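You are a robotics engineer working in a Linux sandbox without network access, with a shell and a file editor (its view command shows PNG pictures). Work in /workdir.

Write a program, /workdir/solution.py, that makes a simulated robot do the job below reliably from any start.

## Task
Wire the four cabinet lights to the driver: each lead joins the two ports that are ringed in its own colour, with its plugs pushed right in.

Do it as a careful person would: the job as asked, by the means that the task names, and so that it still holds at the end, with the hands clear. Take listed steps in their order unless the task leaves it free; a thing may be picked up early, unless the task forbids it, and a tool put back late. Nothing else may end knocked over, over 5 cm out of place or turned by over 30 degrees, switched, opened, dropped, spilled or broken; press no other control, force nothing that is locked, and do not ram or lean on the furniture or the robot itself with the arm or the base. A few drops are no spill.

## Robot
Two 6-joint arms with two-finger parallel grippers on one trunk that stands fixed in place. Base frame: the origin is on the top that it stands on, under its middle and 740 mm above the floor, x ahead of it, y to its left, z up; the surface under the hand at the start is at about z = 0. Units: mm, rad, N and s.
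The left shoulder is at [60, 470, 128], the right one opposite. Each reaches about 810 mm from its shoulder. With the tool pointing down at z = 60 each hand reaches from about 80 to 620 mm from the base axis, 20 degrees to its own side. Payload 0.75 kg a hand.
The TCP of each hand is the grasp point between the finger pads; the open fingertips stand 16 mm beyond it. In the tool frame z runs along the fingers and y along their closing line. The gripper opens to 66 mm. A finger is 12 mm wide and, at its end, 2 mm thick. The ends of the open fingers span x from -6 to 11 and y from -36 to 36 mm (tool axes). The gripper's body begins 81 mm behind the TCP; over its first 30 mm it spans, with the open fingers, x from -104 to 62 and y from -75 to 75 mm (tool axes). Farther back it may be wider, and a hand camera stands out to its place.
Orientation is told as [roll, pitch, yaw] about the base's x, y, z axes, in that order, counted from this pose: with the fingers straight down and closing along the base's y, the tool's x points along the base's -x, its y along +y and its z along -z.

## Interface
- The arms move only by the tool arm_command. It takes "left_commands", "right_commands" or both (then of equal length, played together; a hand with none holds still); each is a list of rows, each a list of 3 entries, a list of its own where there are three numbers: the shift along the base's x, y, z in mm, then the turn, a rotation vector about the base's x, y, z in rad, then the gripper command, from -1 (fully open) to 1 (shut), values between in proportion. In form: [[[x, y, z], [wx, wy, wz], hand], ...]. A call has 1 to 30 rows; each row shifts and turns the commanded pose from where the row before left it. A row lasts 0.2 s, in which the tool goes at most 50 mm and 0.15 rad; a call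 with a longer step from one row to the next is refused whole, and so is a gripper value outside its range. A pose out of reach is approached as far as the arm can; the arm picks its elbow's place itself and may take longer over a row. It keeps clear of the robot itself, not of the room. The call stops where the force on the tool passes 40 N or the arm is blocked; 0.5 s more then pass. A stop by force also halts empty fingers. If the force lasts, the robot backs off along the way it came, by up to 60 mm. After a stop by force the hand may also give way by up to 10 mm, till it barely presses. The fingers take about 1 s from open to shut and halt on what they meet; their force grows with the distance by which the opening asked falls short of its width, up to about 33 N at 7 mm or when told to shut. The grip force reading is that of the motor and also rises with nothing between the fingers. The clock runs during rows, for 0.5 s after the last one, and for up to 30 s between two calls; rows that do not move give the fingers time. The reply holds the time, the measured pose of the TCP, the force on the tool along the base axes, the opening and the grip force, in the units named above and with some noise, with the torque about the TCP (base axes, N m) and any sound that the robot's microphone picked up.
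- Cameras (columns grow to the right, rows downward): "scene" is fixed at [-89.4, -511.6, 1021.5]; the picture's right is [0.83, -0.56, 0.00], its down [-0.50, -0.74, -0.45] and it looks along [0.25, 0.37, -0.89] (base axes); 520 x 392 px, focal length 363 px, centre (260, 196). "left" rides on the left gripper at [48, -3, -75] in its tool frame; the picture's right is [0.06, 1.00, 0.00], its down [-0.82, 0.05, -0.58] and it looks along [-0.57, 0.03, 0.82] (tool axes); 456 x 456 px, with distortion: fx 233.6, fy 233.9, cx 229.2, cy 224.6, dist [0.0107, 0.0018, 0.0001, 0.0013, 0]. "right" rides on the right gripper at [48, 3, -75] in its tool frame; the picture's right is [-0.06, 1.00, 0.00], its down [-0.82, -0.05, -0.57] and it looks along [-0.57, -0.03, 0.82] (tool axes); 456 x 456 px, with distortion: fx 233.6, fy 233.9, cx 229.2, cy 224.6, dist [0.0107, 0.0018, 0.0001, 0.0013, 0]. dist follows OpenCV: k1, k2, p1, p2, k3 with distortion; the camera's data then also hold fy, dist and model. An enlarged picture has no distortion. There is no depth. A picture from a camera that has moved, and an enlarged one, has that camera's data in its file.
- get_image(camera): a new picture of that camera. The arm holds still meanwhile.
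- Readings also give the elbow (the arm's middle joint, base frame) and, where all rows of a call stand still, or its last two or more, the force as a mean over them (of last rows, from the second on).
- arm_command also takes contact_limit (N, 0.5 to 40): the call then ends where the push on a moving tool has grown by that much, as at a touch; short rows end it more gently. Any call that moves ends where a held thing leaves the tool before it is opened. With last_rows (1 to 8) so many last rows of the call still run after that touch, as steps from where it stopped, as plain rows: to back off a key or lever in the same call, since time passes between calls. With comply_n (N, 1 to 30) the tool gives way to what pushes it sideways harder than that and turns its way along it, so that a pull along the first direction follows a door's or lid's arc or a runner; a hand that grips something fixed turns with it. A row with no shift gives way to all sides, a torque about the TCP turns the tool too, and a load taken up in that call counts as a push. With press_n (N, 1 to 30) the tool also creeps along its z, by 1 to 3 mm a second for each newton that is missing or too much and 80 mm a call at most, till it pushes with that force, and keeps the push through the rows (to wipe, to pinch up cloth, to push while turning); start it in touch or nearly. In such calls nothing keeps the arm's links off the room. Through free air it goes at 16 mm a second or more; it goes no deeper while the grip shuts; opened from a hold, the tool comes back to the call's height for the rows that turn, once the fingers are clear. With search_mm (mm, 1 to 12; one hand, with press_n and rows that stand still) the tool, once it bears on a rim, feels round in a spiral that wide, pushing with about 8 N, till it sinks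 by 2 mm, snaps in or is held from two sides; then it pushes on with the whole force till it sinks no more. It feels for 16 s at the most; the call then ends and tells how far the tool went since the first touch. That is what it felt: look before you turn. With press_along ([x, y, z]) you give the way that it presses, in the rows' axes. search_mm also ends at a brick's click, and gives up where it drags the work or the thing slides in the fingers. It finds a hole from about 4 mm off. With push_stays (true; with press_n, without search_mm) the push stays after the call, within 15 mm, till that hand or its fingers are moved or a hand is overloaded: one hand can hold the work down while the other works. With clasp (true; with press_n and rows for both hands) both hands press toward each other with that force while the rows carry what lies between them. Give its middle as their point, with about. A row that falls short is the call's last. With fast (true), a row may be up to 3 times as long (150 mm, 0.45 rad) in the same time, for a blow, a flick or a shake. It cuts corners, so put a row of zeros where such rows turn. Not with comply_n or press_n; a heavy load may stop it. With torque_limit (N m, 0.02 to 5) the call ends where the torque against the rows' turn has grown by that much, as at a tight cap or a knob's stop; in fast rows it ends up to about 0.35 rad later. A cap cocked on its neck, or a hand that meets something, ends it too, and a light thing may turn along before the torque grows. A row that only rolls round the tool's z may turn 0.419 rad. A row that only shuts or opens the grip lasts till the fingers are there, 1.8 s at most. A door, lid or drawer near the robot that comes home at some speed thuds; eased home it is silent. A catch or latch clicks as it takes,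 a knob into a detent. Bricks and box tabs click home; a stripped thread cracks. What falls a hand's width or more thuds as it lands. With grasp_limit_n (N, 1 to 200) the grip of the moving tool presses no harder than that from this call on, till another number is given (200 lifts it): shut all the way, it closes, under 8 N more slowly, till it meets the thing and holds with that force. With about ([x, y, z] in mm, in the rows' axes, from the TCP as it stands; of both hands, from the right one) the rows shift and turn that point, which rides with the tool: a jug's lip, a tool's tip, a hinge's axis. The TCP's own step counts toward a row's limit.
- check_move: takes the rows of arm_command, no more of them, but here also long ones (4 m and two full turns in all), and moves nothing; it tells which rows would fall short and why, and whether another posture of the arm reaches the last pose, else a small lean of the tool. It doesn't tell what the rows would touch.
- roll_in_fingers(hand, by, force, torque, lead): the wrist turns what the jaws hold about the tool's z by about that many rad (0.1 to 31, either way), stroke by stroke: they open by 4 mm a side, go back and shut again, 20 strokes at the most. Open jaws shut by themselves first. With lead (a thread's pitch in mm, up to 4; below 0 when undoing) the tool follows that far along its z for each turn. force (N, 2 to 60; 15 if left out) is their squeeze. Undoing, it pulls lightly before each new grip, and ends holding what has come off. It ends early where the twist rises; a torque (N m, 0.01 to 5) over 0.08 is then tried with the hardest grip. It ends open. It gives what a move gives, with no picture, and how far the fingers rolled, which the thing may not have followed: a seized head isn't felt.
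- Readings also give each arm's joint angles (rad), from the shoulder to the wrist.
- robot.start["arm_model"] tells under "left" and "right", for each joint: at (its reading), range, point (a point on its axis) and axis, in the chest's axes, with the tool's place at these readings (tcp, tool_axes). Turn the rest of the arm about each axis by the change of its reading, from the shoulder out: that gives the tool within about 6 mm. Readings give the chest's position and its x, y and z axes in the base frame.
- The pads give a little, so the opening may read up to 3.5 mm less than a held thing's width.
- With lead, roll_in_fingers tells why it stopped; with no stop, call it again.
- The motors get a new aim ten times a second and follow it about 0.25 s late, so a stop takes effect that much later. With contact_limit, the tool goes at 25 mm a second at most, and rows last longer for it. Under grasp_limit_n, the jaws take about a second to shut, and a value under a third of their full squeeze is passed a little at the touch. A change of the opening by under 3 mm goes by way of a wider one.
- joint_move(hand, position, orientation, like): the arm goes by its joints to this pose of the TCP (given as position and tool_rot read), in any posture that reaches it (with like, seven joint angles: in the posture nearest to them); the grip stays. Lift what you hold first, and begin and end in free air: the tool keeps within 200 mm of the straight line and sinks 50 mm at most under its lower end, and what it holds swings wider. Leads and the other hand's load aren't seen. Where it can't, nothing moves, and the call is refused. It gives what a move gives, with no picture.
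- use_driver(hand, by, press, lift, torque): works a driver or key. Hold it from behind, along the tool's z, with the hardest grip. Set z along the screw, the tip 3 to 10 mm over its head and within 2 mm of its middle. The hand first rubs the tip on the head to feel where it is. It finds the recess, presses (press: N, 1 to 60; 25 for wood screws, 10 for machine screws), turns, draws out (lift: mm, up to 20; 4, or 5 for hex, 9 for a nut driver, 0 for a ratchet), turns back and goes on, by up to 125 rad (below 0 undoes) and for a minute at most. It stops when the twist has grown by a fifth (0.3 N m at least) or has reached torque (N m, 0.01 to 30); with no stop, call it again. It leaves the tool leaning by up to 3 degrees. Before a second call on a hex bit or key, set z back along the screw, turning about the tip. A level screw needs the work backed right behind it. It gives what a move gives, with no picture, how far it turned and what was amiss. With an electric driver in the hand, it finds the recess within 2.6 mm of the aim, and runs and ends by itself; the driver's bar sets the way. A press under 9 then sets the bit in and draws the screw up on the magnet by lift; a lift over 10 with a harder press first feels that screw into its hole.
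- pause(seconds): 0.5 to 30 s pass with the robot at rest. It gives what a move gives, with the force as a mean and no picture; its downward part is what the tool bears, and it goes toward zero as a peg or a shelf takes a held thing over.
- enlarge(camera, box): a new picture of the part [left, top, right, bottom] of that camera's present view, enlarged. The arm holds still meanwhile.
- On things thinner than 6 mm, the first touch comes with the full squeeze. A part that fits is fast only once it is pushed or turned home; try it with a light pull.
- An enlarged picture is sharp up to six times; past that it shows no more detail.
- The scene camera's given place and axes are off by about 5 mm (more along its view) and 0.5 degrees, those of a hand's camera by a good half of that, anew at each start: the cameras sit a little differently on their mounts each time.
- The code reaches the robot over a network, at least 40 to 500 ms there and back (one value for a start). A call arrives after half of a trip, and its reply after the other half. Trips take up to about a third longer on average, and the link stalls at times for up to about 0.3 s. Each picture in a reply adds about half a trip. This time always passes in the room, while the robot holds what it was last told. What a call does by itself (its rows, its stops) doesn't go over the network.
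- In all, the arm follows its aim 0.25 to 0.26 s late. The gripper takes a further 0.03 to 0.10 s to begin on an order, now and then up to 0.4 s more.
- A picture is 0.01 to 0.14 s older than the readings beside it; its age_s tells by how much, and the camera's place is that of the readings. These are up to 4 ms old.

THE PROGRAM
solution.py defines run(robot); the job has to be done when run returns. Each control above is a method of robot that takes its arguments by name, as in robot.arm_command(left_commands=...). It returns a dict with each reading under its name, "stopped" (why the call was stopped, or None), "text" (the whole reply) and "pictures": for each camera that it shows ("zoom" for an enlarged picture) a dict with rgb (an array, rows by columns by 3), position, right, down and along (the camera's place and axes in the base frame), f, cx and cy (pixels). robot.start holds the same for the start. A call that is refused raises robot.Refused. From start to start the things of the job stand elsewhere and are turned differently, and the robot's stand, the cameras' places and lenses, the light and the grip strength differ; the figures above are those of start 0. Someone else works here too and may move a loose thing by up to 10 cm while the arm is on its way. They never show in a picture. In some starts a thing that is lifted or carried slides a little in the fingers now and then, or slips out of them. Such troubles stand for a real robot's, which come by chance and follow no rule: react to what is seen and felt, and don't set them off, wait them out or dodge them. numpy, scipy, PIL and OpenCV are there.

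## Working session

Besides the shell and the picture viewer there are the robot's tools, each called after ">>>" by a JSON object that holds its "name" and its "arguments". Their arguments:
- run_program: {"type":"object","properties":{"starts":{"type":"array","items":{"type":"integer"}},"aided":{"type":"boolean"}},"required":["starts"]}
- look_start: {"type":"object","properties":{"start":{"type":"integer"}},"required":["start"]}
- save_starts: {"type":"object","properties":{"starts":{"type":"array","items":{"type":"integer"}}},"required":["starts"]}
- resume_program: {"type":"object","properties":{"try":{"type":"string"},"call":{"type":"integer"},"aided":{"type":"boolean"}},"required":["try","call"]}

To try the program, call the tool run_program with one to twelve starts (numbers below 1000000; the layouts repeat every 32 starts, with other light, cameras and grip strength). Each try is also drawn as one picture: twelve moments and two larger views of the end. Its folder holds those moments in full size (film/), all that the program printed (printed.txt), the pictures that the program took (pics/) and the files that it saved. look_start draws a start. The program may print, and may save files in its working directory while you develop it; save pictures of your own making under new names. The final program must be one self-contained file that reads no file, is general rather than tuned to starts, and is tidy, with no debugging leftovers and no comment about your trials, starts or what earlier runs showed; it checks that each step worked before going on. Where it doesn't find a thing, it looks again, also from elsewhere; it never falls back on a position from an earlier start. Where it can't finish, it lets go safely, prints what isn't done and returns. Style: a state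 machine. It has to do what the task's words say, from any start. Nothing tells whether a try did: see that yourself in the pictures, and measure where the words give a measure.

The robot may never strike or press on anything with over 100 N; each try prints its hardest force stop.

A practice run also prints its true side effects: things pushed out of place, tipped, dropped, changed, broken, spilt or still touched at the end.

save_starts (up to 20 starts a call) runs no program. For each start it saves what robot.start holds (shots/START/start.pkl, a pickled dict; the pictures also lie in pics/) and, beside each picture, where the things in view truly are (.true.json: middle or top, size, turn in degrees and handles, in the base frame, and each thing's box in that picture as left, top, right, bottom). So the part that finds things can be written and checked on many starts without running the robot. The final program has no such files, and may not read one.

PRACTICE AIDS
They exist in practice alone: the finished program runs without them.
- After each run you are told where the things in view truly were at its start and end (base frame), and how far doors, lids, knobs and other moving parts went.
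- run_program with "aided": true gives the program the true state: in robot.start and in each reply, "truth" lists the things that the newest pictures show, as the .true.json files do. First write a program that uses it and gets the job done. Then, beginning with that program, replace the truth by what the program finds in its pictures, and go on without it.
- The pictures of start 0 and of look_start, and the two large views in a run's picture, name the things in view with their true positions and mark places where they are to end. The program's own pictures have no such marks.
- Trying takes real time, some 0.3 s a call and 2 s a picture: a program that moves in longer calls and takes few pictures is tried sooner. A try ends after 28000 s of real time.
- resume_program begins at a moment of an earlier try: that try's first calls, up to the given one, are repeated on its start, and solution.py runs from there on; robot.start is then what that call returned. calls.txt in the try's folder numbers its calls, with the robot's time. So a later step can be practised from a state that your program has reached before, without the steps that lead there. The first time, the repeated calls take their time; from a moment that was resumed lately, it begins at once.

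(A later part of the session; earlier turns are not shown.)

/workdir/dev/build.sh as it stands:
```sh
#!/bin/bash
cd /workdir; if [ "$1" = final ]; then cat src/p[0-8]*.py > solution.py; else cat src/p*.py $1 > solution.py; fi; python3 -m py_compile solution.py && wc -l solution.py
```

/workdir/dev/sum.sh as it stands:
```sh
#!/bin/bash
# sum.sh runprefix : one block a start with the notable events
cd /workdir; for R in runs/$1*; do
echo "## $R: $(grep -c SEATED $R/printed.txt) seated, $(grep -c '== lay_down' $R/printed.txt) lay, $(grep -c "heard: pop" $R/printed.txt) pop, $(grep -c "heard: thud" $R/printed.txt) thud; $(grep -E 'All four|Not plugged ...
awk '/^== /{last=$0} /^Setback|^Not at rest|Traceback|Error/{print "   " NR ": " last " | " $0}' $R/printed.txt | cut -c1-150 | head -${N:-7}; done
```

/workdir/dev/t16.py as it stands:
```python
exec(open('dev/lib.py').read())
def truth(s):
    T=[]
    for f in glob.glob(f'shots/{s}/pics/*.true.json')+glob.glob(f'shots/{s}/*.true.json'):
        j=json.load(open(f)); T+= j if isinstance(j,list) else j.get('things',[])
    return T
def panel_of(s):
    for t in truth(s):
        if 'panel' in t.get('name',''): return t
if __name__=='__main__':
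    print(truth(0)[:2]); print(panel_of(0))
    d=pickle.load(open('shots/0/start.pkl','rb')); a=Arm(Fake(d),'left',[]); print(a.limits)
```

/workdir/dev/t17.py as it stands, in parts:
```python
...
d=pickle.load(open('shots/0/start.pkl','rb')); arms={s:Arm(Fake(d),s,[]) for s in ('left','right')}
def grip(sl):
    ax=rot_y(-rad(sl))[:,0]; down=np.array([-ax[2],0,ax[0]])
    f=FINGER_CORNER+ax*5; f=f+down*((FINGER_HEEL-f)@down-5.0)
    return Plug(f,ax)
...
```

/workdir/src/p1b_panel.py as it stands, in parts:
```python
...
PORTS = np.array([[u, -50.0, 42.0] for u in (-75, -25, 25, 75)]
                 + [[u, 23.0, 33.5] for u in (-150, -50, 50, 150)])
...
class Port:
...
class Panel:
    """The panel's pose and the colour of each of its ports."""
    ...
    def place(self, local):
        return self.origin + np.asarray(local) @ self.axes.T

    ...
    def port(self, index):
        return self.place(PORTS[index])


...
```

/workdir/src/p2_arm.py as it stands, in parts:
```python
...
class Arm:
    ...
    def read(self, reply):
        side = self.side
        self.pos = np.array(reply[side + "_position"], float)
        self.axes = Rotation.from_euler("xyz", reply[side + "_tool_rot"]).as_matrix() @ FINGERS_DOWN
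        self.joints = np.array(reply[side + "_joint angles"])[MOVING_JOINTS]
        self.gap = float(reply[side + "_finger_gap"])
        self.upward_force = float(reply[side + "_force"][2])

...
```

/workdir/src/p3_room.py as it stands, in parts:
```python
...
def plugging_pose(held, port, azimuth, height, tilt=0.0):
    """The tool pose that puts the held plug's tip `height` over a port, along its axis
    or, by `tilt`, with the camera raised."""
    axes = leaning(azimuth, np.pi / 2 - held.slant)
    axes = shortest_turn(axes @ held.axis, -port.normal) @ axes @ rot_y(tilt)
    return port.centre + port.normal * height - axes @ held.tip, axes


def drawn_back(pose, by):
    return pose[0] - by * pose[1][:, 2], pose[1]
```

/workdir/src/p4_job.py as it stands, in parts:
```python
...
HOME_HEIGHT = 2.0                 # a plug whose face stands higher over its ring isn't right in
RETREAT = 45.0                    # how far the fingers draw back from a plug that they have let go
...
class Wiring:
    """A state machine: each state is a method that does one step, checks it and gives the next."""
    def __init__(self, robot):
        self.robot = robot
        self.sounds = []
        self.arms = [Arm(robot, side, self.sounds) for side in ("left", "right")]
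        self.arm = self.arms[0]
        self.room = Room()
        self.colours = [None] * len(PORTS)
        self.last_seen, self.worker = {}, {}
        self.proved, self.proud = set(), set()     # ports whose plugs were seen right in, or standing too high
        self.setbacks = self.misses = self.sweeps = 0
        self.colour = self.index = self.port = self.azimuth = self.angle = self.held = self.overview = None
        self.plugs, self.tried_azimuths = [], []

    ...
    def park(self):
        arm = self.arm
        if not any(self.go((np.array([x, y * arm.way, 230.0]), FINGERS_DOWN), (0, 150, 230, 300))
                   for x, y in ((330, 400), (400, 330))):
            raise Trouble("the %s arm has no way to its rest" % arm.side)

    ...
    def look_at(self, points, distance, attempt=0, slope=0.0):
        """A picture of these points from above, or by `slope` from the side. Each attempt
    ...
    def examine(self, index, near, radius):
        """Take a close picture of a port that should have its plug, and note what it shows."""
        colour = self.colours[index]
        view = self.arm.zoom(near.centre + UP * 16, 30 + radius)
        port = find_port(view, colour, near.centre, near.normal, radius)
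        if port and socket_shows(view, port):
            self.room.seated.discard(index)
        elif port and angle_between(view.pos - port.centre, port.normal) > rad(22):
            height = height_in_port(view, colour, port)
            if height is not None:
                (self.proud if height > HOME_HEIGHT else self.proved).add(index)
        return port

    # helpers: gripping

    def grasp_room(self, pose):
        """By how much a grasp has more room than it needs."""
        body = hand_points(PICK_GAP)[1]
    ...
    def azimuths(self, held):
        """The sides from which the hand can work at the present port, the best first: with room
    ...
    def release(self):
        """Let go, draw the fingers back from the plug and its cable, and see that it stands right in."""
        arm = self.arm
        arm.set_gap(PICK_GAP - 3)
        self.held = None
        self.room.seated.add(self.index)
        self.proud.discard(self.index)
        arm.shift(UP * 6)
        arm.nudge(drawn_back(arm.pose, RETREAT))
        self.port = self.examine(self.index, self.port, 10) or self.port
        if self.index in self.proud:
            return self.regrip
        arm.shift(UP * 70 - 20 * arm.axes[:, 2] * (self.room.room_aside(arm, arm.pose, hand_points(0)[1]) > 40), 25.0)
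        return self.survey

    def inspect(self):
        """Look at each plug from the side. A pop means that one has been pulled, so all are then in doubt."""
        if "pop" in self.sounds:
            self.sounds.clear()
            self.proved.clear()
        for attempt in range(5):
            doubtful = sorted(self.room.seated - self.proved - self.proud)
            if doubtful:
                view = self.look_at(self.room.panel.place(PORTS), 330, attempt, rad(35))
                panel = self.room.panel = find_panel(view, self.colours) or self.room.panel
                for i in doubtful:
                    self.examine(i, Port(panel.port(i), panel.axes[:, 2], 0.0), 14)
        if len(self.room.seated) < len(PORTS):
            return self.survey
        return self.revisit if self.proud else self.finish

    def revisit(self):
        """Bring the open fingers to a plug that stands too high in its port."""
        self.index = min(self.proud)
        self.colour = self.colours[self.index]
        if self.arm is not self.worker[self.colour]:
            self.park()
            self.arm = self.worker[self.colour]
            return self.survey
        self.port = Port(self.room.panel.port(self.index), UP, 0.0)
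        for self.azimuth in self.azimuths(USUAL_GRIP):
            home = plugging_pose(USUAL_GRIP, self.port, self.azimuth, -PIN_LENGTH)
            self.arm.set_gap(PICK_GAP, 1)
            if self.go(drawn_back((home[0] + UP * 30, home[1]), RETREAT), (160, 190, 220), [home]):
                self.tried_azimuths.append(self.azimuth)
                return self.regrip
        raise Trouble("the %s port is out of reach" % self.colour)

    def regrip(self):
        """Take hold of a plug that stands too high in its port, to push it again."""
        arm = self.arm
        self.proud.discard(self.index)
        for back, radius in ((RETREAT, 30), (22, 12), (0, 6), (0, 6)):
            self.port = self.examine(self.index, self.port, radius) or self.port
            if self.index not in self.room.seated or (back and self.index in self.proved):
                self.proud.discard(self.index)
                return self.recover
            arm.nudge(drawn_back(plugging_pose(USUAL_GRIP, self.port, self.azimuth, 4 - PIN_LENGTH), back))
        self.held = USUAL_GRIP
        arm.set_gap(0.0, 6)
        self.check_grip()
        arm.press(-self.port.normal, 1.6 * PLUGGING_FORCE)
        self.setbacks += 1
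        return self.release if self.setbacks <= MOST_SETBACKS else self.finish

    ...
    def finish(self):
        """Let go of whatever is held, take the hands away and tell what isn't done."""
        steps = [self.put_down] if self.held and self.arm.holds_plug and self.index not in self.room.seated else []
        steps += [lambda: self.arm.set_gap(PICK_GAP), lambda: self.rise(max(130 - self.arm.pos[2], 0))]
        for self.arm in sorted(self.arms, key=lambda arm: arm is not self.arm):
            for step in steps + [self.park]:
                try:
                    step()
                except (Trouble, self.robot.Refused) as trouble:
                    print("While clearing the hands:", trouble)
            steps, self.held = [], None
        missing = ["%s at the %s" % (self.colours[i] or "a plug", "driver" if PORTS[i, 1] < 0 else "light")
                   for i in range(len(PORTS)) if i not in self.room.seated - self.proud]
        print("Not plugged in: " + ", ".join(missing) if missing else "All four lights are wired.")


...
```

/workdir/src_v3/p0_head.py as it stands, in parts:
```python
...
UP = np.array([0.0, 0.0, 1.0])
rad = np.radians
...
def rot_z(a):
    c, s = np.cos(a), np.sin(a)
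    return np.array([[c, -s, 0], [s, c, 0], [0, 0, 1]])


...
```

```bash
cd /workdir; python3 - <<'E'
def sub(f,a,b,n=1):
    s=open(f).read(); assert s.count(a)>=1,(f,a); open(f,'w').write(s.replace(a,b,n))
J='/workdir/src/p4_job.py'
s=open(J).read()
s=s.replace("""        self.proved, self.proud = set(), set()     # ports whose plugs were seen right in, or standing too high
""","""        self.heights = {}     # for each port, how high its plug was last seen to stand
""")
s=s.replace("""            if height is not None:
                (self.proud if height > HOME_HEIGHT else self.proved).add(index)
        return port
""","""            if height is not None:
                self.heights[index] = height
        return port

    def proud(self):
        \"\"\"The ports whose plugs stand too high.\"\"\"
        return {i for i in self.room.seated if self.heights.get(i, 0.0) > HOME_HEIGHT}
""")
s=s.replace("""        self.room.seated.add(self.index)
        self.proud.discard(self.index)
""","""        self.room.seated.add(self.index)
        self.heights.pop(self.index, None)
""")
s=s.replace("if self.index in self.proud:","if self.index in self.proud():")
s=s.replace("self.proved.clear()","self.heights.clear()")
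s=s.replace("sorted(self.room.seated - self.proved - self.proud)","sorted(self.room.seated - set(self.heights))")
s=s.replace("return self.revisit if self.proud else","return self.revisit if self.proud() else")
s=s.replace("min(self.proud)","min(self.proud())")
s=s.replace("""        arm = self.arm
        self.proud.discard(self.index)
        for back""","""        arm = self.arm
        for back""")
s=s.replace("""            if self.index not in self.room.seated or (back and self.index in self.proved):
                self.proud.discard(self.index)
                return self.recover
""","""            if back == RETREAT and self.index not in self.proud():
                return self.recover
""")
s=s.replace("self.room.seated - self.proud]","self.room.seated - self.proud()]")
open(J,'w').write(s)
E
grep -n "proved\|proud" src/p4_job.py; dev/build.sh
cat > dev/t20.py <<'E'
exec(open('dev/t17.py').read().split("for side,idx")[0])
class FR(Fake):
    class Refused(Exception): pass
def mk(s):
    w=Wiring(FR(d)); t=panel_of(s); cols=['yellow','red','blue','green','red','yellow','green','blue']
    w.colours=cols; w.room.panel=Panel(np.r_[t['centre'][:2],0],rot_z(rad(t['yaw'])),cols)
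    for a in w.arms:
        a.can_follow=lambda *x:True
        def fol(path,a=a): a.pos,a.axes=path[-1]
        a.follow=fol; a.look=lambda:None
    return w
if __name__=='__main__':
  order=[1,4,5,0,2,7,6,3] if sys.argv[1]=='B' else [5,0,1,4,6,3,2,7]
  for s in range(int(sys.argv[2]),32,int(sys.argv[3])):
    w=mk(s); out=''; t0=time.time()
    for n,i in enumerate(order):
        w.arm=w.arms[n//4]; w.index=i; w.colour=w.colours[i]; w.port=Port(w.room.panel.port(i),UP,1)
        h=grip(39 if n%2==0 else 26); az=w.azimuths(h); w.room.seated.add(i)
        if not az: out+=' %d:NONE'%i; continue
        home=plugging_pose(h,w.port,az[0],-9.5); p,ax=drawn_back(home,45); w.arm.pos,w.arm.axes=p+UP*76,ax; w.arm.grip=-1
        try: w.look_at(w.room.panel.place(PORTS),310); ok=''
        except Trouble: ok='!LOOK'
        w.arm.pos,w.arm.axes=p+UP*76,ax
        try: w.park()
        except Trouble: ok+='!PARK'
        out+=' %d:%4d(%2d)%s'%(i,np.degrees(az[0]),len(az),ok)
    print('%2d'%s,out,'%.0fs'%(time.time()-t0),flush=True)
E
python3 dev/t20.py B 0 2 > /tmp/a & python3 dev/t20.py B 1 2 > /tmp/b; wait; sort -n /tmp/a /tmp/b
```

```text
156:    def proud(self):
503:        if self.index in self.proud():
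522:        return self.revisit if self.proud() else self.finish
526:        self.index = min(self.proud())
546:            if back == RETREAT and self.index not in self.proud():
583:                   for i in range(len(PORTS)) if i not in self.room.seated - self.proud()]
1611 solution.py
 0  1:  90(18) 4:  40(14) 5:  10(10) 0: 140(11) 2: -80(11) 7: -80(17) 6: -50( 9) 3:-130( 5) 1s
 1  1:  80(14) 4:  70(18) 5:  40(13) 0: 150( 8) 2: -80(15) 7: -50(15) 6: -20( 9) 3:-150( 9) 1s
 2  1:  90(18) 4:  70(17) 5:  40(10) 0: 170(11) 2: -90(19) 7: -50(13) 6:-140( 5) 3:-150(13) 1s
 3  1:  90(16) 4:  59(16) 5:  29(10) 0: 160(10) 2: -80(13) 7: -59(17) 6: -29(11) 3:-160(10) 2s
 4  1:  90(15) 4:  50(15) 5:  20( 9) 0: 150(10) 2: -80(14) 7: -70(19) 6: -40(13) 3:-160( 9) 1s
 5  1:  90(17) 4:  59(16) 5:  29(11) 0: 160(10) 2: -80(14) 7: -59(17) 6: -29(11) 3:-150( 9) 1s
 6  1:  90(21) 4:  40(12) 5:  10( 9) 0: 150(13) 2: -80(10) 7: -80(17) 6: -50(11) 3:-150( 5) 1s
 7  1:  90(19) 4:  59(15) 5:  29( 9) 0: 160(13) 2: -90(18) 7: -59(16) 6: -29( 8) 3:-160(10) 1s
 8  1:  90(16) 4:  59(15) 5:  29(10) 0: 160(10) 2: -80(12) 7: -59(16) 6: -29(10) 3:-150( 8) 1s
 9  1:  90(20) 4:  40(14) 5:  20( 9) 0: 150(13) 2: -80(10) 7: -70(15) 6: -50(10) 3:-130( 4) 1s
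10  1:  80(10) 4:  70(16) 5:  40(12) 0: 140( 6) 2: -90(18) 7: -50(14) 6: -20( 8) 3:-150(11) 1s
11  1:  90(14) 4:  80(17) 5:  50( 9) 0: 180(10) 2: -90(17) 7: -59(10) 6:-110( 4) 3:-150(14) 1s
12  1:  80(14) 4:  59(16) 5:  29(11) 0: 160( 8) 2: -90(15) 7: -59(16) 6: -29(11) 3:-160( 9) 2s
13  1:  90(19) 4:  70(17) 5:  40(15) 0: 170(10) 2: -80(11) 7: -50(15) 6:-140( 7) 3:-140( 8) 1s
14  1:  80(13) 4:  80(18) 5:  50(14) 0: 150( 6) 2: -90(17) 7: -40(14) 6: -10( 8) 3:-140(10) 1s
15  1:  90(15) 4:  59(15) 5:  29( 9) 0: 160( 8) 2: -90(17) 7: -59(17) 6: -29(11) 3:-160(10) 1s
16  1:  90(12) 4:  59(13) 5: 140( 5) 0: 150(12) 2: -90(19) 7: -70(15) 6: -40( 9) 3:-170(12) 1s
17  1:  90(18) 4:  70(15) 5:  40(13) 0: 170( 9) 2: -80(10) 7: -50(15) 6:-140( 7) 3:-150( 7) 1s
18  1:  90(19) 4:  70(16) 5:  40(10) 0: 170(12) 2: -90(16) 7: -50(15) 6:-140( 5) 3:-160(13) 1s
19  1:  90(16) 4:  70(17) 5:  40(13) 0: 170( 9) 2: -90(15) 7: -50(15) 6:-140( 6) 3:-150( 9) 1s
20  1:  90(18) 4:  59(15) 5:  29(11) 0: 160(11) 2: -80(12) 7: -59(17) 6: -29(10) 3:-140( 6) 1s
21  1:  90(16) 4:  59(16) 5:  29(12) 0: 160(10) 2: -80(14) 7: -59(16) 6: -29(11) 3:-150( 9) 1s
22  1:  90(15) 4:  59(15) 5:  29( 9) 0: 160( 7) 2: -90(17) 7: -59(15) 6: -29(10) 3:-160( 9) 1s
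23  1:  90(20) 4:  50(14) 5:  20(12) 0: 150(12) 2: -80(10) 7: -70(17) 6: -40(10) 3:-130( 4) 1s
24  1:  90(18) 4:  59(17) 5:  29(12) 0: 160(11) 2: -80(10) 7: -59(16) 6: -29( 8) 3:-140( 7) 1s
25  1:  80(15) 4:  50(16) 5:  29(10) 0: 160(10) 2: -80(15) 7: -59(17) 6: -40(10) 3:-160(10) 1s
26  1:  80(11) 4:  70(16) 5:  40(10) 0: 150( 7) 2: -90(20) 7: -50(14) 6: -20( 8) 3:-150(12) 1s
27  1:  90(18) 4:  50(14) 5:  20( 9) 0: 150(11) 2: -80(12) 7: -70(17) 6: -40(12) 3:-140( 6) 1s
28  1:  90(18) 4:  50(14) 5:  20( 8) 0: 150(12) 2: -80(13) 7: -70(18) 6: -40(11) 3:-160( 8) 1s
29  1:  90(18) 4:  70(17) 5:  40(12) 0: 180( 9) 2: -80(13) 7: -50(14) 6:-140( 5) 3:-150( 9) 1s
30  1:  90(20) 4:  50(13) 5:  20(11) 0: 150(11) 2: -80( 9) 7: -70(14) 6: -40( 7) 3:-119( 4) 1s
31  1:  80(16) 4:  80(17) 5:  50(11) 0: 160( 7) 2: -90(20) 7: -40(14) 6: -20( 6) 3:-150(13) 1s
```

>>> {"name": "run_program", "arguments": {"starts": [0,1,2,3,4,5]}}

```text
start 0: the program ran to its end; ended at 805 s after 529 calls; force stops 1, the hardest at 40 N; side effects: none; picture: runs/020_start0/film.png
truly, at the start (base frame, mm): red light lead middle [321.0, 550.0, 3.0]; red barrel plug middle [315.0, 446.0, 7.0], turned -53.0 degrees; red barrel plug middle [356.0, 454.0, 7.0], turned -165.0 degrees; yellow light lead middle [242.0, 593.0, 3.0]; yellow barrel plug middle [217.0, 475.0, 6.0], turned -10.0 degrees; yellow barrel plug middle [278.0, 514.0, 6.0], turned 179.0 degrees; green light lead middle [437.0, -457.0, 3.0]; green barrel plug middle [416.0, -356.0, 7.0], turned -170.0 degrees; green barrel plug middle [458.0, -356.0, 7.0], turned -27.0 degrees; blue light lead middle [285.0, -461.0, 3.0]; blue barrel plug middle [239.0, -369.0, 7.0], turned -29.0 degrees; blue barrel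 plug middle [279.0, -358.0, 7.0], turned 3.0 degrees; cabinet light panel middle [251.0, 49.0, 21.0], turned -108.0 degrees
truly, at the end (base frame, mm): red light lead middle [272.0, 133.0, 66.0]; red barrel plug middle [208.0, 89.0, 54.0], turned -95.0 degrees; red barrel plug middle [316.0, 185.0, 47.0], turned -81.0 degrees; yellow light lead middle [235.0, 59.0, 75.0]; yellow barrel plug middle [223.0, 137.0, 55.0], turned 134.0 degrees; yellow barrel plug middle [285.0, 90.0, 47.0], turned -179.0 degrees; green light lead middle [285.0, 35.0, 76.0]; green barrel plug middle [185.0, -2.0, 49.0], turned -64.0 degrees; blue light lead middle [228.0, 3.0, 71.0]; blue barrel plug middle [222.0, -100.0, 47.0], turned 74.0 degrees; blue barrel plug middle [192.0, 42.0, 54.0], turned -77.0 degrees; cabinet light panel middle [251.0, 48.0, 21.0], turned -108.0 degrees
]
   grip held [13.9 -0.1 14.1] ang 19.2 ahead 4.8 q0.88 True
== carry t694 pic160 right green 3
   grip held [10.9 -0.2 18.5] ang 20.0 ahead 3.5 q0.83 True
== align t700 pic161 right green 3
    port [185.1 -16.   39.6] q0.74 off along -3.1 across 0.6 h 49.4 az -140 held [12.7 -0.1 15.8] ang 19.9 ahead 4.2 q0.74
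    port [188.3 -12.9  43.6] q0.80 off along -0.4 across 0.8 h 14.9 az -140 held [10.7 -0.3 18.7] ang 20.1 ahead 3.3 q0.80
    port [188.2 -12.1  43.9] q0.74 off along -0.5 across 1.8 h 3.5 az -140 held [11.1  0.1 18. ] ang 20.1 ahead 3.4 q0.77
    port [188.1 -12.2  44. ] q0.74 off along -1.7 across 2.1 h 2.7 az -140 held [11.  -0.5 18.3] ang 20.0 ahead 3.5 q0.78
    port [187.8 -12.7  43.9] q0.67 off along -1.0 across 0.2 h 3.6 az -140 held [10.9 -0.3 18.4] ang 20.0 ahead 3.4 q0.77
== insert t717 pic166 right green 3
    port [187.7 -12.4  43.9] q0.48 off along -0.8 across 1.1 h 0.3 az -140 held [10.9 -0.4 18.4] ang 20.0 ahead 3.4 q0.78
    port [187.5 -12.6  44. ] q0.54 off along -0.8 across 0.9 h 0.2 az -140 held [11.1 -0.4 18.1] ang 20.0 ahead 3.5 q0.78
    port [186.9 -12.8  44. ] q0.48 off along -4.2 across -0.6 h 0.3 az -140 held [10.3  0.1 19. ] ang 20.1 ahead 3.0 q0.69
    port [186.5 -13.5  44.1] q0.54 off along -5.7 across -1.2 h 0.3 az -140 held [10.1  0.1 19.2] ang 20.2 ahead 3.0 q0.71
== push t729 pic170 right green 3
      r t747 n6 [176.5 -21.9  64.6] F [ 0.3 -2.3  9.6] gap 11.5 q5 0.99 ['the right tool went since the first touch: [0.2, -3.6, -5.8]']
    port [186.5 -13.5  44.1] q0.54 off along -3.6 across 1.0 h -5.4 az -140 held [10.1  0.1 19.2] ang 20.2 ahead 3.0 q0.71
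      r t752 n6 [179.2 -19.1  58.6] F [  1.7 -10.7  24.7] gap 11.7 q5 1.02 
    SEATED green off along -6.4 across -0.6 h -10.4
== release t752 pic171 right green 3
      r t753 n5 [178.7 -18.8  58.7] F [ 0.8 -0.2  0.6] gap 23.6 q5 1.02 ["right hand out of reach, approached as far as the arm can: row 1 (row 1: the arm can't take that pose from thi"]
== survey t758 pic172 right green 3
   panel (array([244.3,  43.2,   0.5]), -108, 'yrbgrygb')
== choose t767 pic173 right green 3
== inspect t767 pic173 right green 3
   panel (array([245.4,  36.9,  -3.4]), -108, 'yrbgrygb')
    height_in_port -0.6
   panel (array([249.9,  36.9,  -2.4]), -108, 'yrbgrygb')
   panel (array([246.8,  39.8,  -0.5]), -107, 'yrbgrygb')
    height_in_port None
   panel (array([247.5,  38.2,  -0.3]), -108, 'yrbgrygb')
   panel None
== finish t795 pic184 right green 3
All four lights are wired.

start 1: the program ran to its end; ended at 1348 s after 826 calls; force stops 2, the hardest at 57 N; side effects: none; picture: runs/020_start1/film.png
truly, at the start (base frame, mm): red light lead middle [480.0, 423.0, 3.0]; red barrel plug middle [448.0, 325.0, 7.0], turned -130.0 degrees; red barrel plug middle [490.0, 321.0, 7.0], turned -175.0 degrees; yellow light lead middle [268.0, 543.0, 3.0]; yellow barrel plug middle [241.0, 443.0, 7.0], turned -14.0 degrees; yellow barrel plug middle [283.0, 440.0, 7.0], turned -170.0 degrees; green light lead middle [383.0, -464.0, 3.0]; green barrel plug middle [363.0, -363.0, 7.0], turned -4.0 degrees; blue light lead middle [291.0, -441.0, 3.0]; cabinet light panel middle [256.0, 0.0, 21.0], turned -81.0 degrees
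truly, at the end (base frame, mm): red light lead middle [267.0, 45.0, 55.0]; red barrel plug middle [263.0, 163.0, 44.0], turned -158.0 degrees; red barrel plug middle [196.0, 54.0, 54.0], turned -107.0 degrees; yellow light lead middle [229.0, 90.0, 59.0]; yellow barrel plug middle [191.0, 104.0, 55.0], turned -175.0 degrees; yellow barrel plug middle [267.0, 86.0, 48.0], turned -138.0 degrees; green light lead middle [211.0, -61.0, 49.0]; green barrel plug middle [232.0, -55.0, 23.0], turned -145.0 degrees; green barrel plug middle [239.0, -71.0, 18.0], turned -39.0 degrees; blue light lead middle [195.0, -9.0, 66.0]; blue barrel plug middle [237.0, -107.0, 19.0], turned -22.0 degrees; cabinet light panel middle [252.0, 35.0, 21.0], turned -85.0 degrees
209 n30 [253.4 -87.7  55.2] F [ 2.3 -2.5  0.7] gap 27.1 q5 0.25 ['heard: pop']
    angle 40
== grasp t1210 pic248 right green 3
   again Plug([248.5 -68.9  23.3] brg 51 dip 1 q0.75) tool [252.2 -89.3  53.8]
      r t1225 n23 [231.5 -78.6  59.1] F [ 0.6  1.3 -0.7] gap 26.7 q5 0.16 ['stopped in row 22 (right hand): the force on the tool passed its limit at 40 N (the readings are from after th']
Setback: a move of the right arm ended early
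== recover t1225 pic250 right green 3
== survey t1227 pic250 right green 3
   panel (array([249.5,  32.9,   5.2]), -88, 'yrbgrygb')
    socket shows
    socket shows
== choose t1232 pic253 right green 3
== find t1232 pic253 right blue 7
   mount [array([-5.6, -0.1,  3.7])] 10
   spot blue []
   mount [array([-5.8, -0.2,  3.7])] 11
   spot blue []
   mount [array([-5.5, -0.2,  3.3])] 12
   spot blue []
   mount [array([-5.9, -0.3,  4.1])] 13
   spot blue [Plug([ 223.2 -138.3   13.7] brg -117 dip 1 q0.96)]
== approach t1268 pic267 right blue 7
   again Plug([ 253.2 -132.9   18.4] brg -118 dip 2 q1.00) tool [ 228.9 -116.8  107.9]
    angle 24
== grasp t1283 pic268 right blue 7
   again Plug([ 252.1 -129.9   19.4] brg -118 dip -1 q1.00) tool [ 261.5 -113.9   51.4]
   again Plug([ 252.1 -130.    19.2] brg -118 dip -0 q1.00) tool [ 262.  -113.4   49.7]
   again Plug([ 252.2 -130.    19.2] brg -118 dip 0 q1.00) tool [ 262.1 -113.2   49.8]
   again Plug([ 252.1 -129.8   19.3] brg -118 dip -0 q1.00) tool [ 262.1 -113.2   50. ]
   again Plug([ 252.2 -129.8   19.3] brg -118 dip 0 q1.00) tool [ 262.  -113.    49.9]
   again Plug([ 252.1 -129.8   19.4] brg -118 dip 0 q1.00) tool [ 261.9 -112.9   50. ]
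== sweep_out t1294 pic274 right blue 7
    angle 24
== grasp t1309 pic274 right blue 7
   again Plug([ 243.9 -122.7   19.5] brg -118 dip -0 q0.91) tool [241.5 -99.7  59.3]
   again Plug([ 244.1 -121.7   19.1] brg -118 dip -0 q1.00) tool [ 250.5 -102.5   40.5]
   again Plug([ 244.2 -122.    19.3] brg -118 dip -0 q1.00) tool [ 250.4 -103.2   40.5]
   again Plug([ 244.1 -121.9   18.9] brg -118 dip 0 q1.00) tool [ 250.5 -103.1   40.2]
   again Plug([ 244.  -121.9   19.2] brg -118 dip -0 q1.00) tool [ 250.5 -103.2   40.4]
   again Plug([ 244.  -121.9   19.2] brg -118 dip -0 q1.00) tool [ 250.5 -103.2   40.4]
== sweep_out t1322 pic280 right blue 7
    angle 24
== grasp t1336 pic280 right blue 7
Setback: the blue plug isn't where it was
== finish t1336 pic282 right blue 7
Not plugged in: green at the driver, green at the light, blue at the light

start 2: the program ran to its end; ended at 733 s after 551 calls; force stops 0; side effects: none; picture: runs/020_start2/film.png
truly, at the start (base frame, mm): red light lead middle [443.0, 388.0, 3.0]; red barrel plug middle [490.0, 296.0, 7.0], turned -84.0 degrees; red barrel plug middle [523.0, 323.0, 7.0], turned -129.0 degrees; yellow light lead middle [337.0, 556.0, 3.0]; yellow barrel plug middle [328.0, 453.0, 7.0], turned 176.0 degrees; green light lead middle [468.0, -541.0, 3.0]; green barrel plug middle [447.0, -441.0, 7.0], turned -170.0 degrees; green barrel plug middle [489.0, -441.0, 7.0], turned -27.0 degrees; blue light lead middle [370.0, -556.0, 3.0]; blue barrel plug middle [334.0, -460.0, 7.0], turned -33.0 degrees; blue barrel plug middle [375.0, -453.0, 7.0], turned -6.0 degrees; cabinet light panel middle [340.0, -5.0, 21.0], turned -78.0 degrees
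truly, at the end (base frame, mm): red light lead middle [351.0, 48.0, 83.0]; red barrel plug middle [326.0, 144.0, 47.0], turned -138.0 degrees; red barrel plug middle [281.0, 7.0, 54.0], turned -89.0 degrees; yellow light lead middle [292.0, 43.0, 70.0]; yellow barrel plug middle [348.0, 47.0, 47.0], turned -144.0 degrees; yellow barrel plug middle [271.0, 56.0, 54.0], turned 143.0 degrees; green light lead middle [385.0, -99.0, 89.0]; blue light lead middle [372.0, -65.0, 65.0]; blue barrel plug middle [390.0, -149.0, 47.0], turned -3.0 degrees; folded green work t-shirt middle [241.0, 767.0, 29.0], turned -89.0 degrees; folded green work t-shirt middle [248.0, 771.0, 9.0], turned -91.0 degrees
green 6
    height_in_port -0.5
== survey t648 pic169 right green 6
   panel (array([345.2, -14.1,   3.7]), -77, 'yrbgrygb')
== choose t655 pic170 right green 6
== find t655 pic170 right green 3
   mount [array([0.5, 3.4, 2.4])] 4
   spot green [Plug([ 477.9 -343.3    9.5] brg -74 dip 7 q0.91)]
== approach t660 pic172 right green 3
   again Plug([ 475.2 -336.8    7.2] brg -72 dip 4 q0.85) tool [ 473.3 -321.7   95.7]
    angle 30
== grasp t668 pic173 right green 3
   again Plug([ 476.  -334.2    7.8] brg -72 dip 4 q0.92) tool [ 466.7 -317.3   40.9]
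   again Plug([ 475.8 -333.6    9. ] brg -72 dip 3 q0.85) tool [ 470.1 -315.6   18.8]
   again Plug([ 475.9 -333.6    9.2] brg -72 dip 2 q0.83) tool [ 470.6 -313.7   18.6]
   again Plug([ 476.  -333.4    9.7] brg -72 dip 2 q0.88) tool [ 470.1 -313.6   18.8]
   grip held [13.4 -0.  17.3] ang 31.9 ahead 5.4 q0.88 True
== carry t680 pic178 right green 3
   grip held [13.4 -0.1 17.5] ang 31.6 ahead 5.5 q0.88 True
== align t685 pic179 right green 3
    port [307.7 -93.2  42.7] q0.57 off along -8.3 across 10.1 h 56.9 az -150 held [13.3 -0.1 17.8] ang 31.6 ahead 5.5 q0.81
    port [303.8 -87.3  46.4] q0.80 off along -1.1 across 5.8 h 15.3 az -150 held [13.4 -0.  17.5] ang 31.6 ahead 5.5 q0.66
    port [302.1 -86.1  47.1] q0.65 off along 0.6 across 0.9 h 3.6 az -150 held [13.5  0.  17.3] ang 31.6 ahead 5.4 q0.67
== insert t692 pic182 right green 3
    port [301.7 -86.1  47. ] q0.54 off along -1.6 across -0.1 h -1.0 az -150 held [13.6  0.  17.1] ang 31.5 ahead 5.5 q0.66
    port [301.7 -86.1  47.1] q0.57 off along -1.7 across -0.3 h -2.4 az -150 held [13.6  0.1 17.2] ang 31.5 ahead 5.4 q0.62
    port [301.5 -86.2  47.3] q0.56 off along -1.3 across -0.3 h -2.7 az -150 held [13.5  0.2 17.2] ang 31.5 ahead 5.4 q0.60
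== push t700 pic185 right green 3
      r t704 n6 [295.5 -88.2  66.1] F [ 1.5 -1.  -0.8] gap 11.5 q5 0.73 ['the right tool went since the first touch: [0.0, 0.1, -5.0]', 'heard: snap', 'stopped in row 6 (right hand): it sank and bears again, or is held from two sides; the commanded pose is now t']
    SEATED green off along -2.3 across -0.6 h -10.9
== release t704 pic185 right green 3
    height_in_port -0.5
== survey t710 pic186 right green 3
   panel (array([342.7, -18.2,  -2.6]), -76, 'yrbgrygb')
== choose t718 pic187 right green 3
== inspect t718 pic187 right green 3
   panel (array([348.2, -12.9,   7.9]), -77, 'yrbgrygb')
    height_in_port -2.7
== finish t724 pic189 right green 3
All four lights are wired.

start 3: the program ran to its end; ended at 876 s after 614 calls; force stops 3, the hardest at 42 N; side effects: none; picture: runs/020_start3/film.png
truly, at the start (base frame, mm): red light lead middle [432.0, 545.0, 3.0]; red barrel plug middle [383.0, 454.0, 7.0], turned -140.0 degrees; red barrel plug middle [423.0, 442.0, 7.0], turned 175.0 degrees; yellow light lead middle [283.0, 536.0, 3.0]; yellow barrel plug middle [232.0, 446.0, 7.0], turned -28.0 degrees; yellow barrel plug middle [272.0, 433.0, 7.0], turned 175.0 degrees; green light lead middle [276.0, -445.0, 4.0]; green barrel plug middle [323.0, -354.0, 7.0], turned 153.0 degrees; green barrel plug middle [356.0, -379.0, 6.0], turned 139.0 degrees; blue light lead middle [283.0, -451.0, 4.0]; blue barrel plug middle [282.0, -353.0, 7.0], turned 46.0 degrees; cabinet light panel middle [280.0, 15.0, 21.0], turned -94.0 degrees
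truly, at the end (base frame, mm): red light lead middle [244.0, 121.0, 73.0]; red barrel plug middle [229.0, 45.0, 54.0], turned -85.0 degrees; red barrel plug middle [311.0, 164.0, 47.0], turned -122.0 degrees; yellow light lead middle [263.0, 30.0, 74.0]; yellow barrel plug middle [232.0, 94.0, 55.0], turned -159.0 degrees; yellow barrel plug middle [303.0, 64.0, 47.0], turned -161.0 degrees; green light lead middle [262.0, -14.0, 97.0]; green barrel plug middle [295.0, -36.0, 49.0], turned 1.0 degrees; green barrel plug middle [220.0, -55.0, 55.0], turned 48.0 degrees; blue light lead middle [298.0, -40.0, 72.0]; blue barrel plug middle [288.0, -136.0, 46.0], turned -28.0 degrees; blue barrel plug middle [225.0, -5.0, 56.0], turned -107.0 degrees; cabinet light panel middle [280.0, 15.0, 21.0], turned -94.0 degrees
2.8 across 3.5 h 19.7 az -130 held [13.1 -0.2 20.7] ang 28.5 ahead 6.7 q0.61
    port [272.  -20.8  32. ] q0.33 off along -5.9 across 0.8 h 16.3 az -130 held [13.1 -0.2 20.7] ang 28.5 ahead 6.7 q0.61
    port [272.1 -20.9  32.1] q0.35 off along -6.4 across 0.4 h 16.2 az -130 held [13.1 -0.2 20.7] ang 28.5 ahead 6.7 q0.61
      r t807 n2 [267.9 -24.   81.2] F [-0.7 -2.1  0.9] gap 11.5 q5 0.57 ['stopped in row 2 (right hand): the force on the tool passed its limit at 40 N (the readings are from after the']
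Setback: a move of the right arm ended early
== recover t807 pic197 right green 3
   grip held [13.9 -0.3 19. ] ang 28.6 ahead 6.7 q1.00 True
== survey t810 pic198 right green 3
   panel (array([306.8,  17. ,   8.3]), -95, 'yrbgrygb')
== carry t818 pic199 right green 3
   grip held [13.9 -0.2 19.4] ang 29.1 ahead 6.8 q0.88 True
== align t827 pic200 right green 3
    port [226.2 -41.6  46.7] q0.52 off along -20.7 across 13.2 h 39.0 az -170 held [13.6 -0.1 20.1] ang 29.1 ahead 6.9 q0.88
    port [212.2 -32.   50.9] q0.81 off along -11.7 across 12.1 h 16.7 az -170 held [13.8 -0.3 19.7] ang 29.1 ahead 6.9 q0.85
    port [212.5 -30.2  52.3] q0.80 off along 2.4 across 2.3 h 17.6 az -170 held [13.8 -0.2 19.6] ang 29.1 ahead 6.8 q0.82
    port [211.  -30.7  51.2] q0.74 off along -0.3 across 0.7 h 5.5 az -170 held [13.9 -0.1 19.4] ang 29.1 ahead 6.8 q0.81
== insert t837 pic204 right green 3
    port [210.6 -30.5  51.3] q0.72 off along -0.1 across -1.1 h 0.5 az -170 held [13.9 -0.1 19.4] ang 29.1 ahead 6.8 q0.79
    port [210.8 -30.7  51. ] q0.67 off along -0.6 across -0.8 h -1.5 az -170 held [13.8 -0.1 19.4] ang 29.0 ahead 6.8 q0.84
    port [210.3 -30.8  51. ] q0.65 off along -1.5 across -0.1 h -3.1 az -170 held [13.9 -0.2 19.3] ang 29.1 ahead 6.8 q0.84
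== push t844 pic207 right green 3
      r t847 n6 [199.5 -32.3  70.1] F [ 0.9 -1.3  0. ] gap 11.5 q5 1.24 ['the right tool went since the first touch: [-0.2, -0.1, -5.8]', 'heard: snap', 'stopped in row 6 (right hand): it sank and bears again, or is held from two sides; the commanded pose is now t']
    SEATED green off along -1.4 across -0.4 h -10.9
== release t847 pic207 right green 3
    height_in_port -0.3
== survey t853 pic208 right green 3
   panel (array([301.9,   9.5,  -2. ]), -95, 'yrbgrygb')
== choose t861 pic209 right green 3
== inspect t861 pic209 right green 3
   panel (array([305.3,  26.4,  14.7]), -93, 'yrbgrygb')
    height_in_port -0.0
== finish t866 pic211 right green 3
All four lights are wired.

start 4: the program ran to its end; ended at 910 s after 600 calls; force stops 0; side effects: none; picture: runs/020_start4/film.png
truly, at the start (base frame, mm): red light lead middle [321.0, 570.0, 3.0]; red barrel plug middle [301.0, 469.0, 7.0], turned -123.0 degrees; red barrel plug middle [343.0, 470.0, 7.0], turned -167.0 degrees; yellow light lead middle [248.0, 570.0, 3.0]; yellow barrel plug middle [218.0, 471.0, 7.0], turned -16.0 degrees; yellow barrel plug middle [259.0, 467.0, 7.0], turned -172.0 degrees; green light lead middle [306.0, -472.0, 3.0]; green barrel plug middle [333.0, -373.0, 7.0], turned 162.0 degrees; green barrel plug middle [370.0, -392.0, 7.0], turned -47.0 degrees; blue light lead middle [251.0, -504.0, 4.0]; cabinet light panel middle [283.0, -5.0, 21.0], turned -103.0 degrees
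truly, at the end (base frame, mm): red light lead middle [256.0, 101.0, 67.0]; red barrel plug middle [236.0, 31.0, 55.0], turned -96.0 degrees; red barrel plug middle [334.0, 137.0, 47.0], turned -106.0 degrees; yellow light lead middle [270.0, 6.0, 71.0]; yellow barrel plug middle [246.0, 80.0, 55.0], turned 147.0 degrees; yellow barrel plug middle [312.0, 40.0, 46.0], turned -166.0 degrees; green light lead middle [268.0, -36.0, 71.0]; green barrel plug middle [214.0, -66.0, 55.0], turned -175.0 degrees; blue light lead middle [228.0, -59.0, 75.0]; blue barrel plug middle [225.0, -18.0, 54.0], turned -74.0 degrees
  port [205.9 -63.2  41.8] q0.41 off along -1.3 across 0.1 h -1.4 az -150 held [13.2 -0.2 16.7] ang 28.6 ahead 5.0 q0.67
    port [206.2 -62.9  41.7] q0.31 off along -1.5 across -0.1 h -2.5 az -150 held [12.9 -0.2 17.2] ang 28.7 ahead 4.9 q0.62
    port [206.2 -62.9  41.7] q0.31 off along -1.1 across 0.1 h -3.8 az -150 held [13.2 -0.1 16.9] ang 28.7 ahead 5.0 q0.67
== push t760 pic171 right green 3
      r t767 n6 [199.1 -67.4  61.6] F [ 1.3 -0.8  1.3] gap 11.7 q5 0.89 ['the right tool went since the first touch: [0.0, 0.1, -4.8]', 'heard: snap', 'stopped in row 6 (right hand): it sank and bears again, or is held from two sides; the commanded pose is now t']
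    SEATED green off along -0.5 across -0.6 h -9.1
== release t767 pic171 right green 3
    height_in_port -0.4
== survey t774 pic172 right green 3
   panel (array([275.8,   3.5,   7.1]), -105, 'yrbgrygb')
== choose t782 pic173 right green 3
== inspect t782 pic173 right green 3
   panel (array([283.1,   5.3,   6.9]), -105, 'yrbgrygb')
   panel (array([284.6,   0.9,   6.9]), -105, 'yrbgrygb')
   panel (array([285.3,   1. ,   2.9]), -105, 'yrbgrygb')
    height_in_port 2.8
== revisit t798 pic179 right green 3
== regrip t805 pic179 right blue 2
    height_in_port 3.0
    height_in_port 0.7
    height_in_port 2.4
      r t817 n6 [231.2 -14.9  66.5] F [ 6.9  2.7 24.3] gap 13.1 q5 1.69 ['heard: snap']
    SEATED blue off along -2.2 across -1.4 h -6.0
== release t817 pic183 right blue 2
== survey t824 pic184 right blue 2
   panel (array([274.5,   8.5,   4.8]), -105, 'yrbgrygb')
== choose t830 pic185 right blue 2
== inspect t830 pic185 right blue 2
   panel (array([283.5,   2.5,   3.8]), -105, 'yrbgrygb')
    height_in_port 3.1
== revisit t834 pic187 right blue 2
== regrip t846 pic187 right blue 2
    height_in_port -0.5
    height_in_port -0.4
      r t858 n6 [211.3 -15.5  67.8] F [ -7.4 -14.2  25.2] gap 11.7 q5 0.88 
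    SEATED blue off along -2.2 across -1.1 h -5.9
== release t858 pic191 right blue 2
== survey t865 pic192 right blue 2
   panel (array([276.6,   4.1,   6.4]), -105, 'yrbgrygb')
== choose t872 pic193 right blue 2
== inspect t872 pic193 right blue 2
   panel (array([283.9,   5.2,   7. ]), -105, 'yrbgrygb')
   panel (array([285.5,   0.8,   7. ]), -105, 'yrbgrygb')
   panel (array([284.7,   1.3,   3.3]), -105, 'yrbgrygb')
   panel (array([282.9,   0.6,   6.7]), -105, 'yrbgrygb')
   panel (array([286.3,   1. ,   6.9]), -105, 'yrbgrygb')
== finish t900 pic203 right blue 2
All four lights are wired.

start 5: the program ran to its end; ended at 593 s after 481 calls; force stops 0; side effects: none; picture: runs/020_start5/film.png
truly, at the start (base frame, mm): red light lead middle [306.0, 544.0, 4.0]; red barrel plug middle [336.0, 446.0, 7.0], turned 18.0 degrees; red barrel plug middle [372.0, 466.0, 6.0], turned 26.0 degrees; yellow light lead middle [308.0, 553.0, 5.0]; yellow barrel plug middle [247.0, 468.0, 6.0], turned 152.0 degrees; yellow barrel plug middle [279.0, 457.0, 7.0], turned 140.0 degrees; green light lead middle [356.0, -485.0, 3.0]; green barrel plug middle [328.0, -386.0, 7.0], turned -166.0 degrees; green barrel plug middle [370.0, -383.0, 7.0], turned -23.0 degrees; blue light lead middle [276.0, -512.0, 3.0]; blue barrel plug middle [247.0, -413.0, 7.0], turned -24.0 degrees; blue barrel plug middle [289.0, -410.0, 7.0], turned -19.0 degrees; cabinet light panel middle [262.0, 16.0, 21.0], turned -94.0 degrees
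truly, at the end (base frame, mm): red light lead middle [286.0, 71.0, 73.0]; red barrel plug middle [292.0, 164.0, 47.0], turned 174.0 degrees; red barrel plug middle [210.0, 45.0, 54.0], turned -98.0 degrees; yellow light lead middle [234.0, 25.0, 79.0]; yellow barrel plug middle [213.0, 95.0, 55.0], turned 168.0 degrees; yellow barrel plug middle [285.0, 65.0, 47.0], turned -155.0 degrees; green light lead middle [242.0, 14.0, 95.0]; green barrel plug middle [202.0, -54.0, 54.0], turned 46.0 degrees; blue light lead middle [212.0, -70.0, 69.0]; blue barrel plug middle [206.0, -5.0, 55.0], turned -87.0 degrees; blue barrel plug middle [270.0, -135.0, 46.0], turned -71.0 degrees
9.7]
    angle 35
== grasp t510 pic141 right green 3
   again Plug([ 215.5 -193.1   11.9] brg -86 dip 14 q0.71) tool [ 215.9 -175.    48.2]
   again Plug([ 212.4 -191.1    3. ] brg -87 dip 39 q0.87) tool [ 213.6 -174.9   27.2]
   again Plug([ 215.4 -191.8    7. ] brg -86 dip 36 q0.86) tool [ 212.8 -177.3   24.8]
   again Plug([ 215.5 -192.1    7.6] brg -86 dip 35 q0.78) tool [ 214.  -180.3   23.6]
   again Plug([ 215.  -191.9    6.9] brg -86 dip 35 q0.78) tool [ 213.5 -178.5   24.4]
   grip held [13.9 -0.2 17.8] ang 34.0 ahead 6.1 q0.88 True
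== carry t522 pic147 right green 3
   grip held [14.  -0.3 17.6] ang 35.0 ahead 6.0 q1.00 True
== align t528 pic148 right green 3
    port [189.3 -46.   42.3] q0.59 off along -15.3 across -10.0 h 49.8 az -140 held [13.8 -0.3 17.8] ang 35.1 ahead 5.9 q0.65
    port [188.6 -52.8  38.9] q0.85 off along -6.6 across -4.4 h 23.2 az -140 held [13.8 -0.3 17.9] ang 35.1 ahead 6.0 q0.81
    port [189.5 -53.5  38.6] q0.69 off along -0.5 across -1.4 h 4.7 az -140 held [13.9 -0.2 17.8] ang 35.1 ahead 6.0 q0.87
    port [189.4 -54.   38.5] q0.67 off along -2.2 across -0.0 h 3.9 az -140 held [13.8 -0.2 18. ] ang 35.1 ahead 6.1 q0.88
    port [189.5 -53.6  38.4] q0.67 off along -0.9 across 2.6 h 2.7 az -140 held [13.9 -0.2 17.8] ang 35.1 ahead 6.0 q0.88
== insert t542 pic153 right green 3
    port [189.3 -54.3  38.2] q0.59 off along -0.1 across -1.8 h -1.2 az -140 held [14.1 -0.1 17.4] ang 35.1 ahead 6.0 q0.84
    port [189.4 -54.2  38.1] q0.61 off along -0.2 across -0.1 h -1.9 az -140 held [14.1 -0.1 17.3] ang 35.1 ahead 5.9 q0.92
    port [189.3 -54.4  38.3] q0.52 off along -0.7 across -0.2 h -3.4 az -140 held [14.  -0.1 17.5] ang 35.2 ahead 5.9 q0.86
== push t547 pic156 right green 3
      r t553 n6 [186.5 -57.9  59.1] F [-0.9 -1.4  1.5] gap 11.7 q5 0.66 ['the right tool went since the first touch: [0.7, 0.9, -7.0]', 'heard: snap', 'stopped in row 6 (right hand): it sank and bears again, or is held from two sides; the commanded pose is now t']
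    SEATED green off along -2.0 across 0.2 h -10.2
== release t553 pic156 right green 3
    height_in_port -0.6
== survey t559 pic157 right green 3
   panel (array([256.6,  37.1,  10.2]), -96, 'yrbgrygb')
== choose t566 pic158 right green 3
== inspect t566 pic158 right green 3
   panel (array([244.5,  37.8,   5.3]), -94, 'yrbgrygb')
   panel None
   panel None
   panel (array([243.9,  37.4,   4.3]), -94, 'yrbgrygb')
   panel None
== finish t586 pic168 right green 3
All four lights are wired.
```

```bash
cd /workdir; dev/sum.sh 020
```

```text
## runs/020_start0: 8 seated, 1 lay, 0 pop, 0 thud; All four lights are wired.
## runs/020_start1: 9 seated, 4 lay, 2 pop, 0 thud; Not plugged in: green at the driver, green at the light, blue at the light
   192: == grasp t536 pic118 right blue 7 | Setback: the blue plug isn't where it was
   213: == grasp t595 pic130 right blue 7 | Setback: the blue plug isn't where it was
   233: == grasp t654 pic141 right blue 7 | Setback: the blue plug isn't where it was
   328: == push t916 pic197 right green 6 | Setback: the green plug didn't find its hole
   371: == grasp t1074 pic222 right green 6 | Setback: a move of the right arm ended early
   420: == grasp t1210 pic248 right green 3 | Setback: a move of the right arm ended early
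   458: == grasp t1336 pic280 right blue 7 | Setback: the blue plug isn't where it was
## runs/020_start2: 12 seated, 1 lay, 0 pop, 0 thud; All four lights are wired.
## runs/020_start3: 8 seated, 2 lay, 0 pop, 0 thud; All four lights are wired.
   244: == push t580 pic145 right green 6 | Setback: the green plug didn't find its hole
   283: == carry t691 pic169 right green 3 | Setback: the green port is out of reach
   287: == carry t693 pic170 right green 3 | Setback: the green port is out of reach
   301: == align t705 pic173 right green 3 | Setback: a move of the right arm ended early
   320: == align t756 pic183 right green 3 | Setback: a move of the right arm ended early
   333: == align t787 pic191 right green 3 | Setback: a move of the right arm ended early
## runs/020_start4: 10 seated, 3 lay, 0 pop, 0 thud; All four lights are wired.
   242: == align t642 pic141 right green 6 | Setback: something keeps the hand from the green port
## runs/020_start5: 8 seated, 0 lay, 0 pop, 0 thud; All four lights are wired.
   236: == approach t486 pic137 right green 3 | Setback: no grip on the green plug is within reach
```

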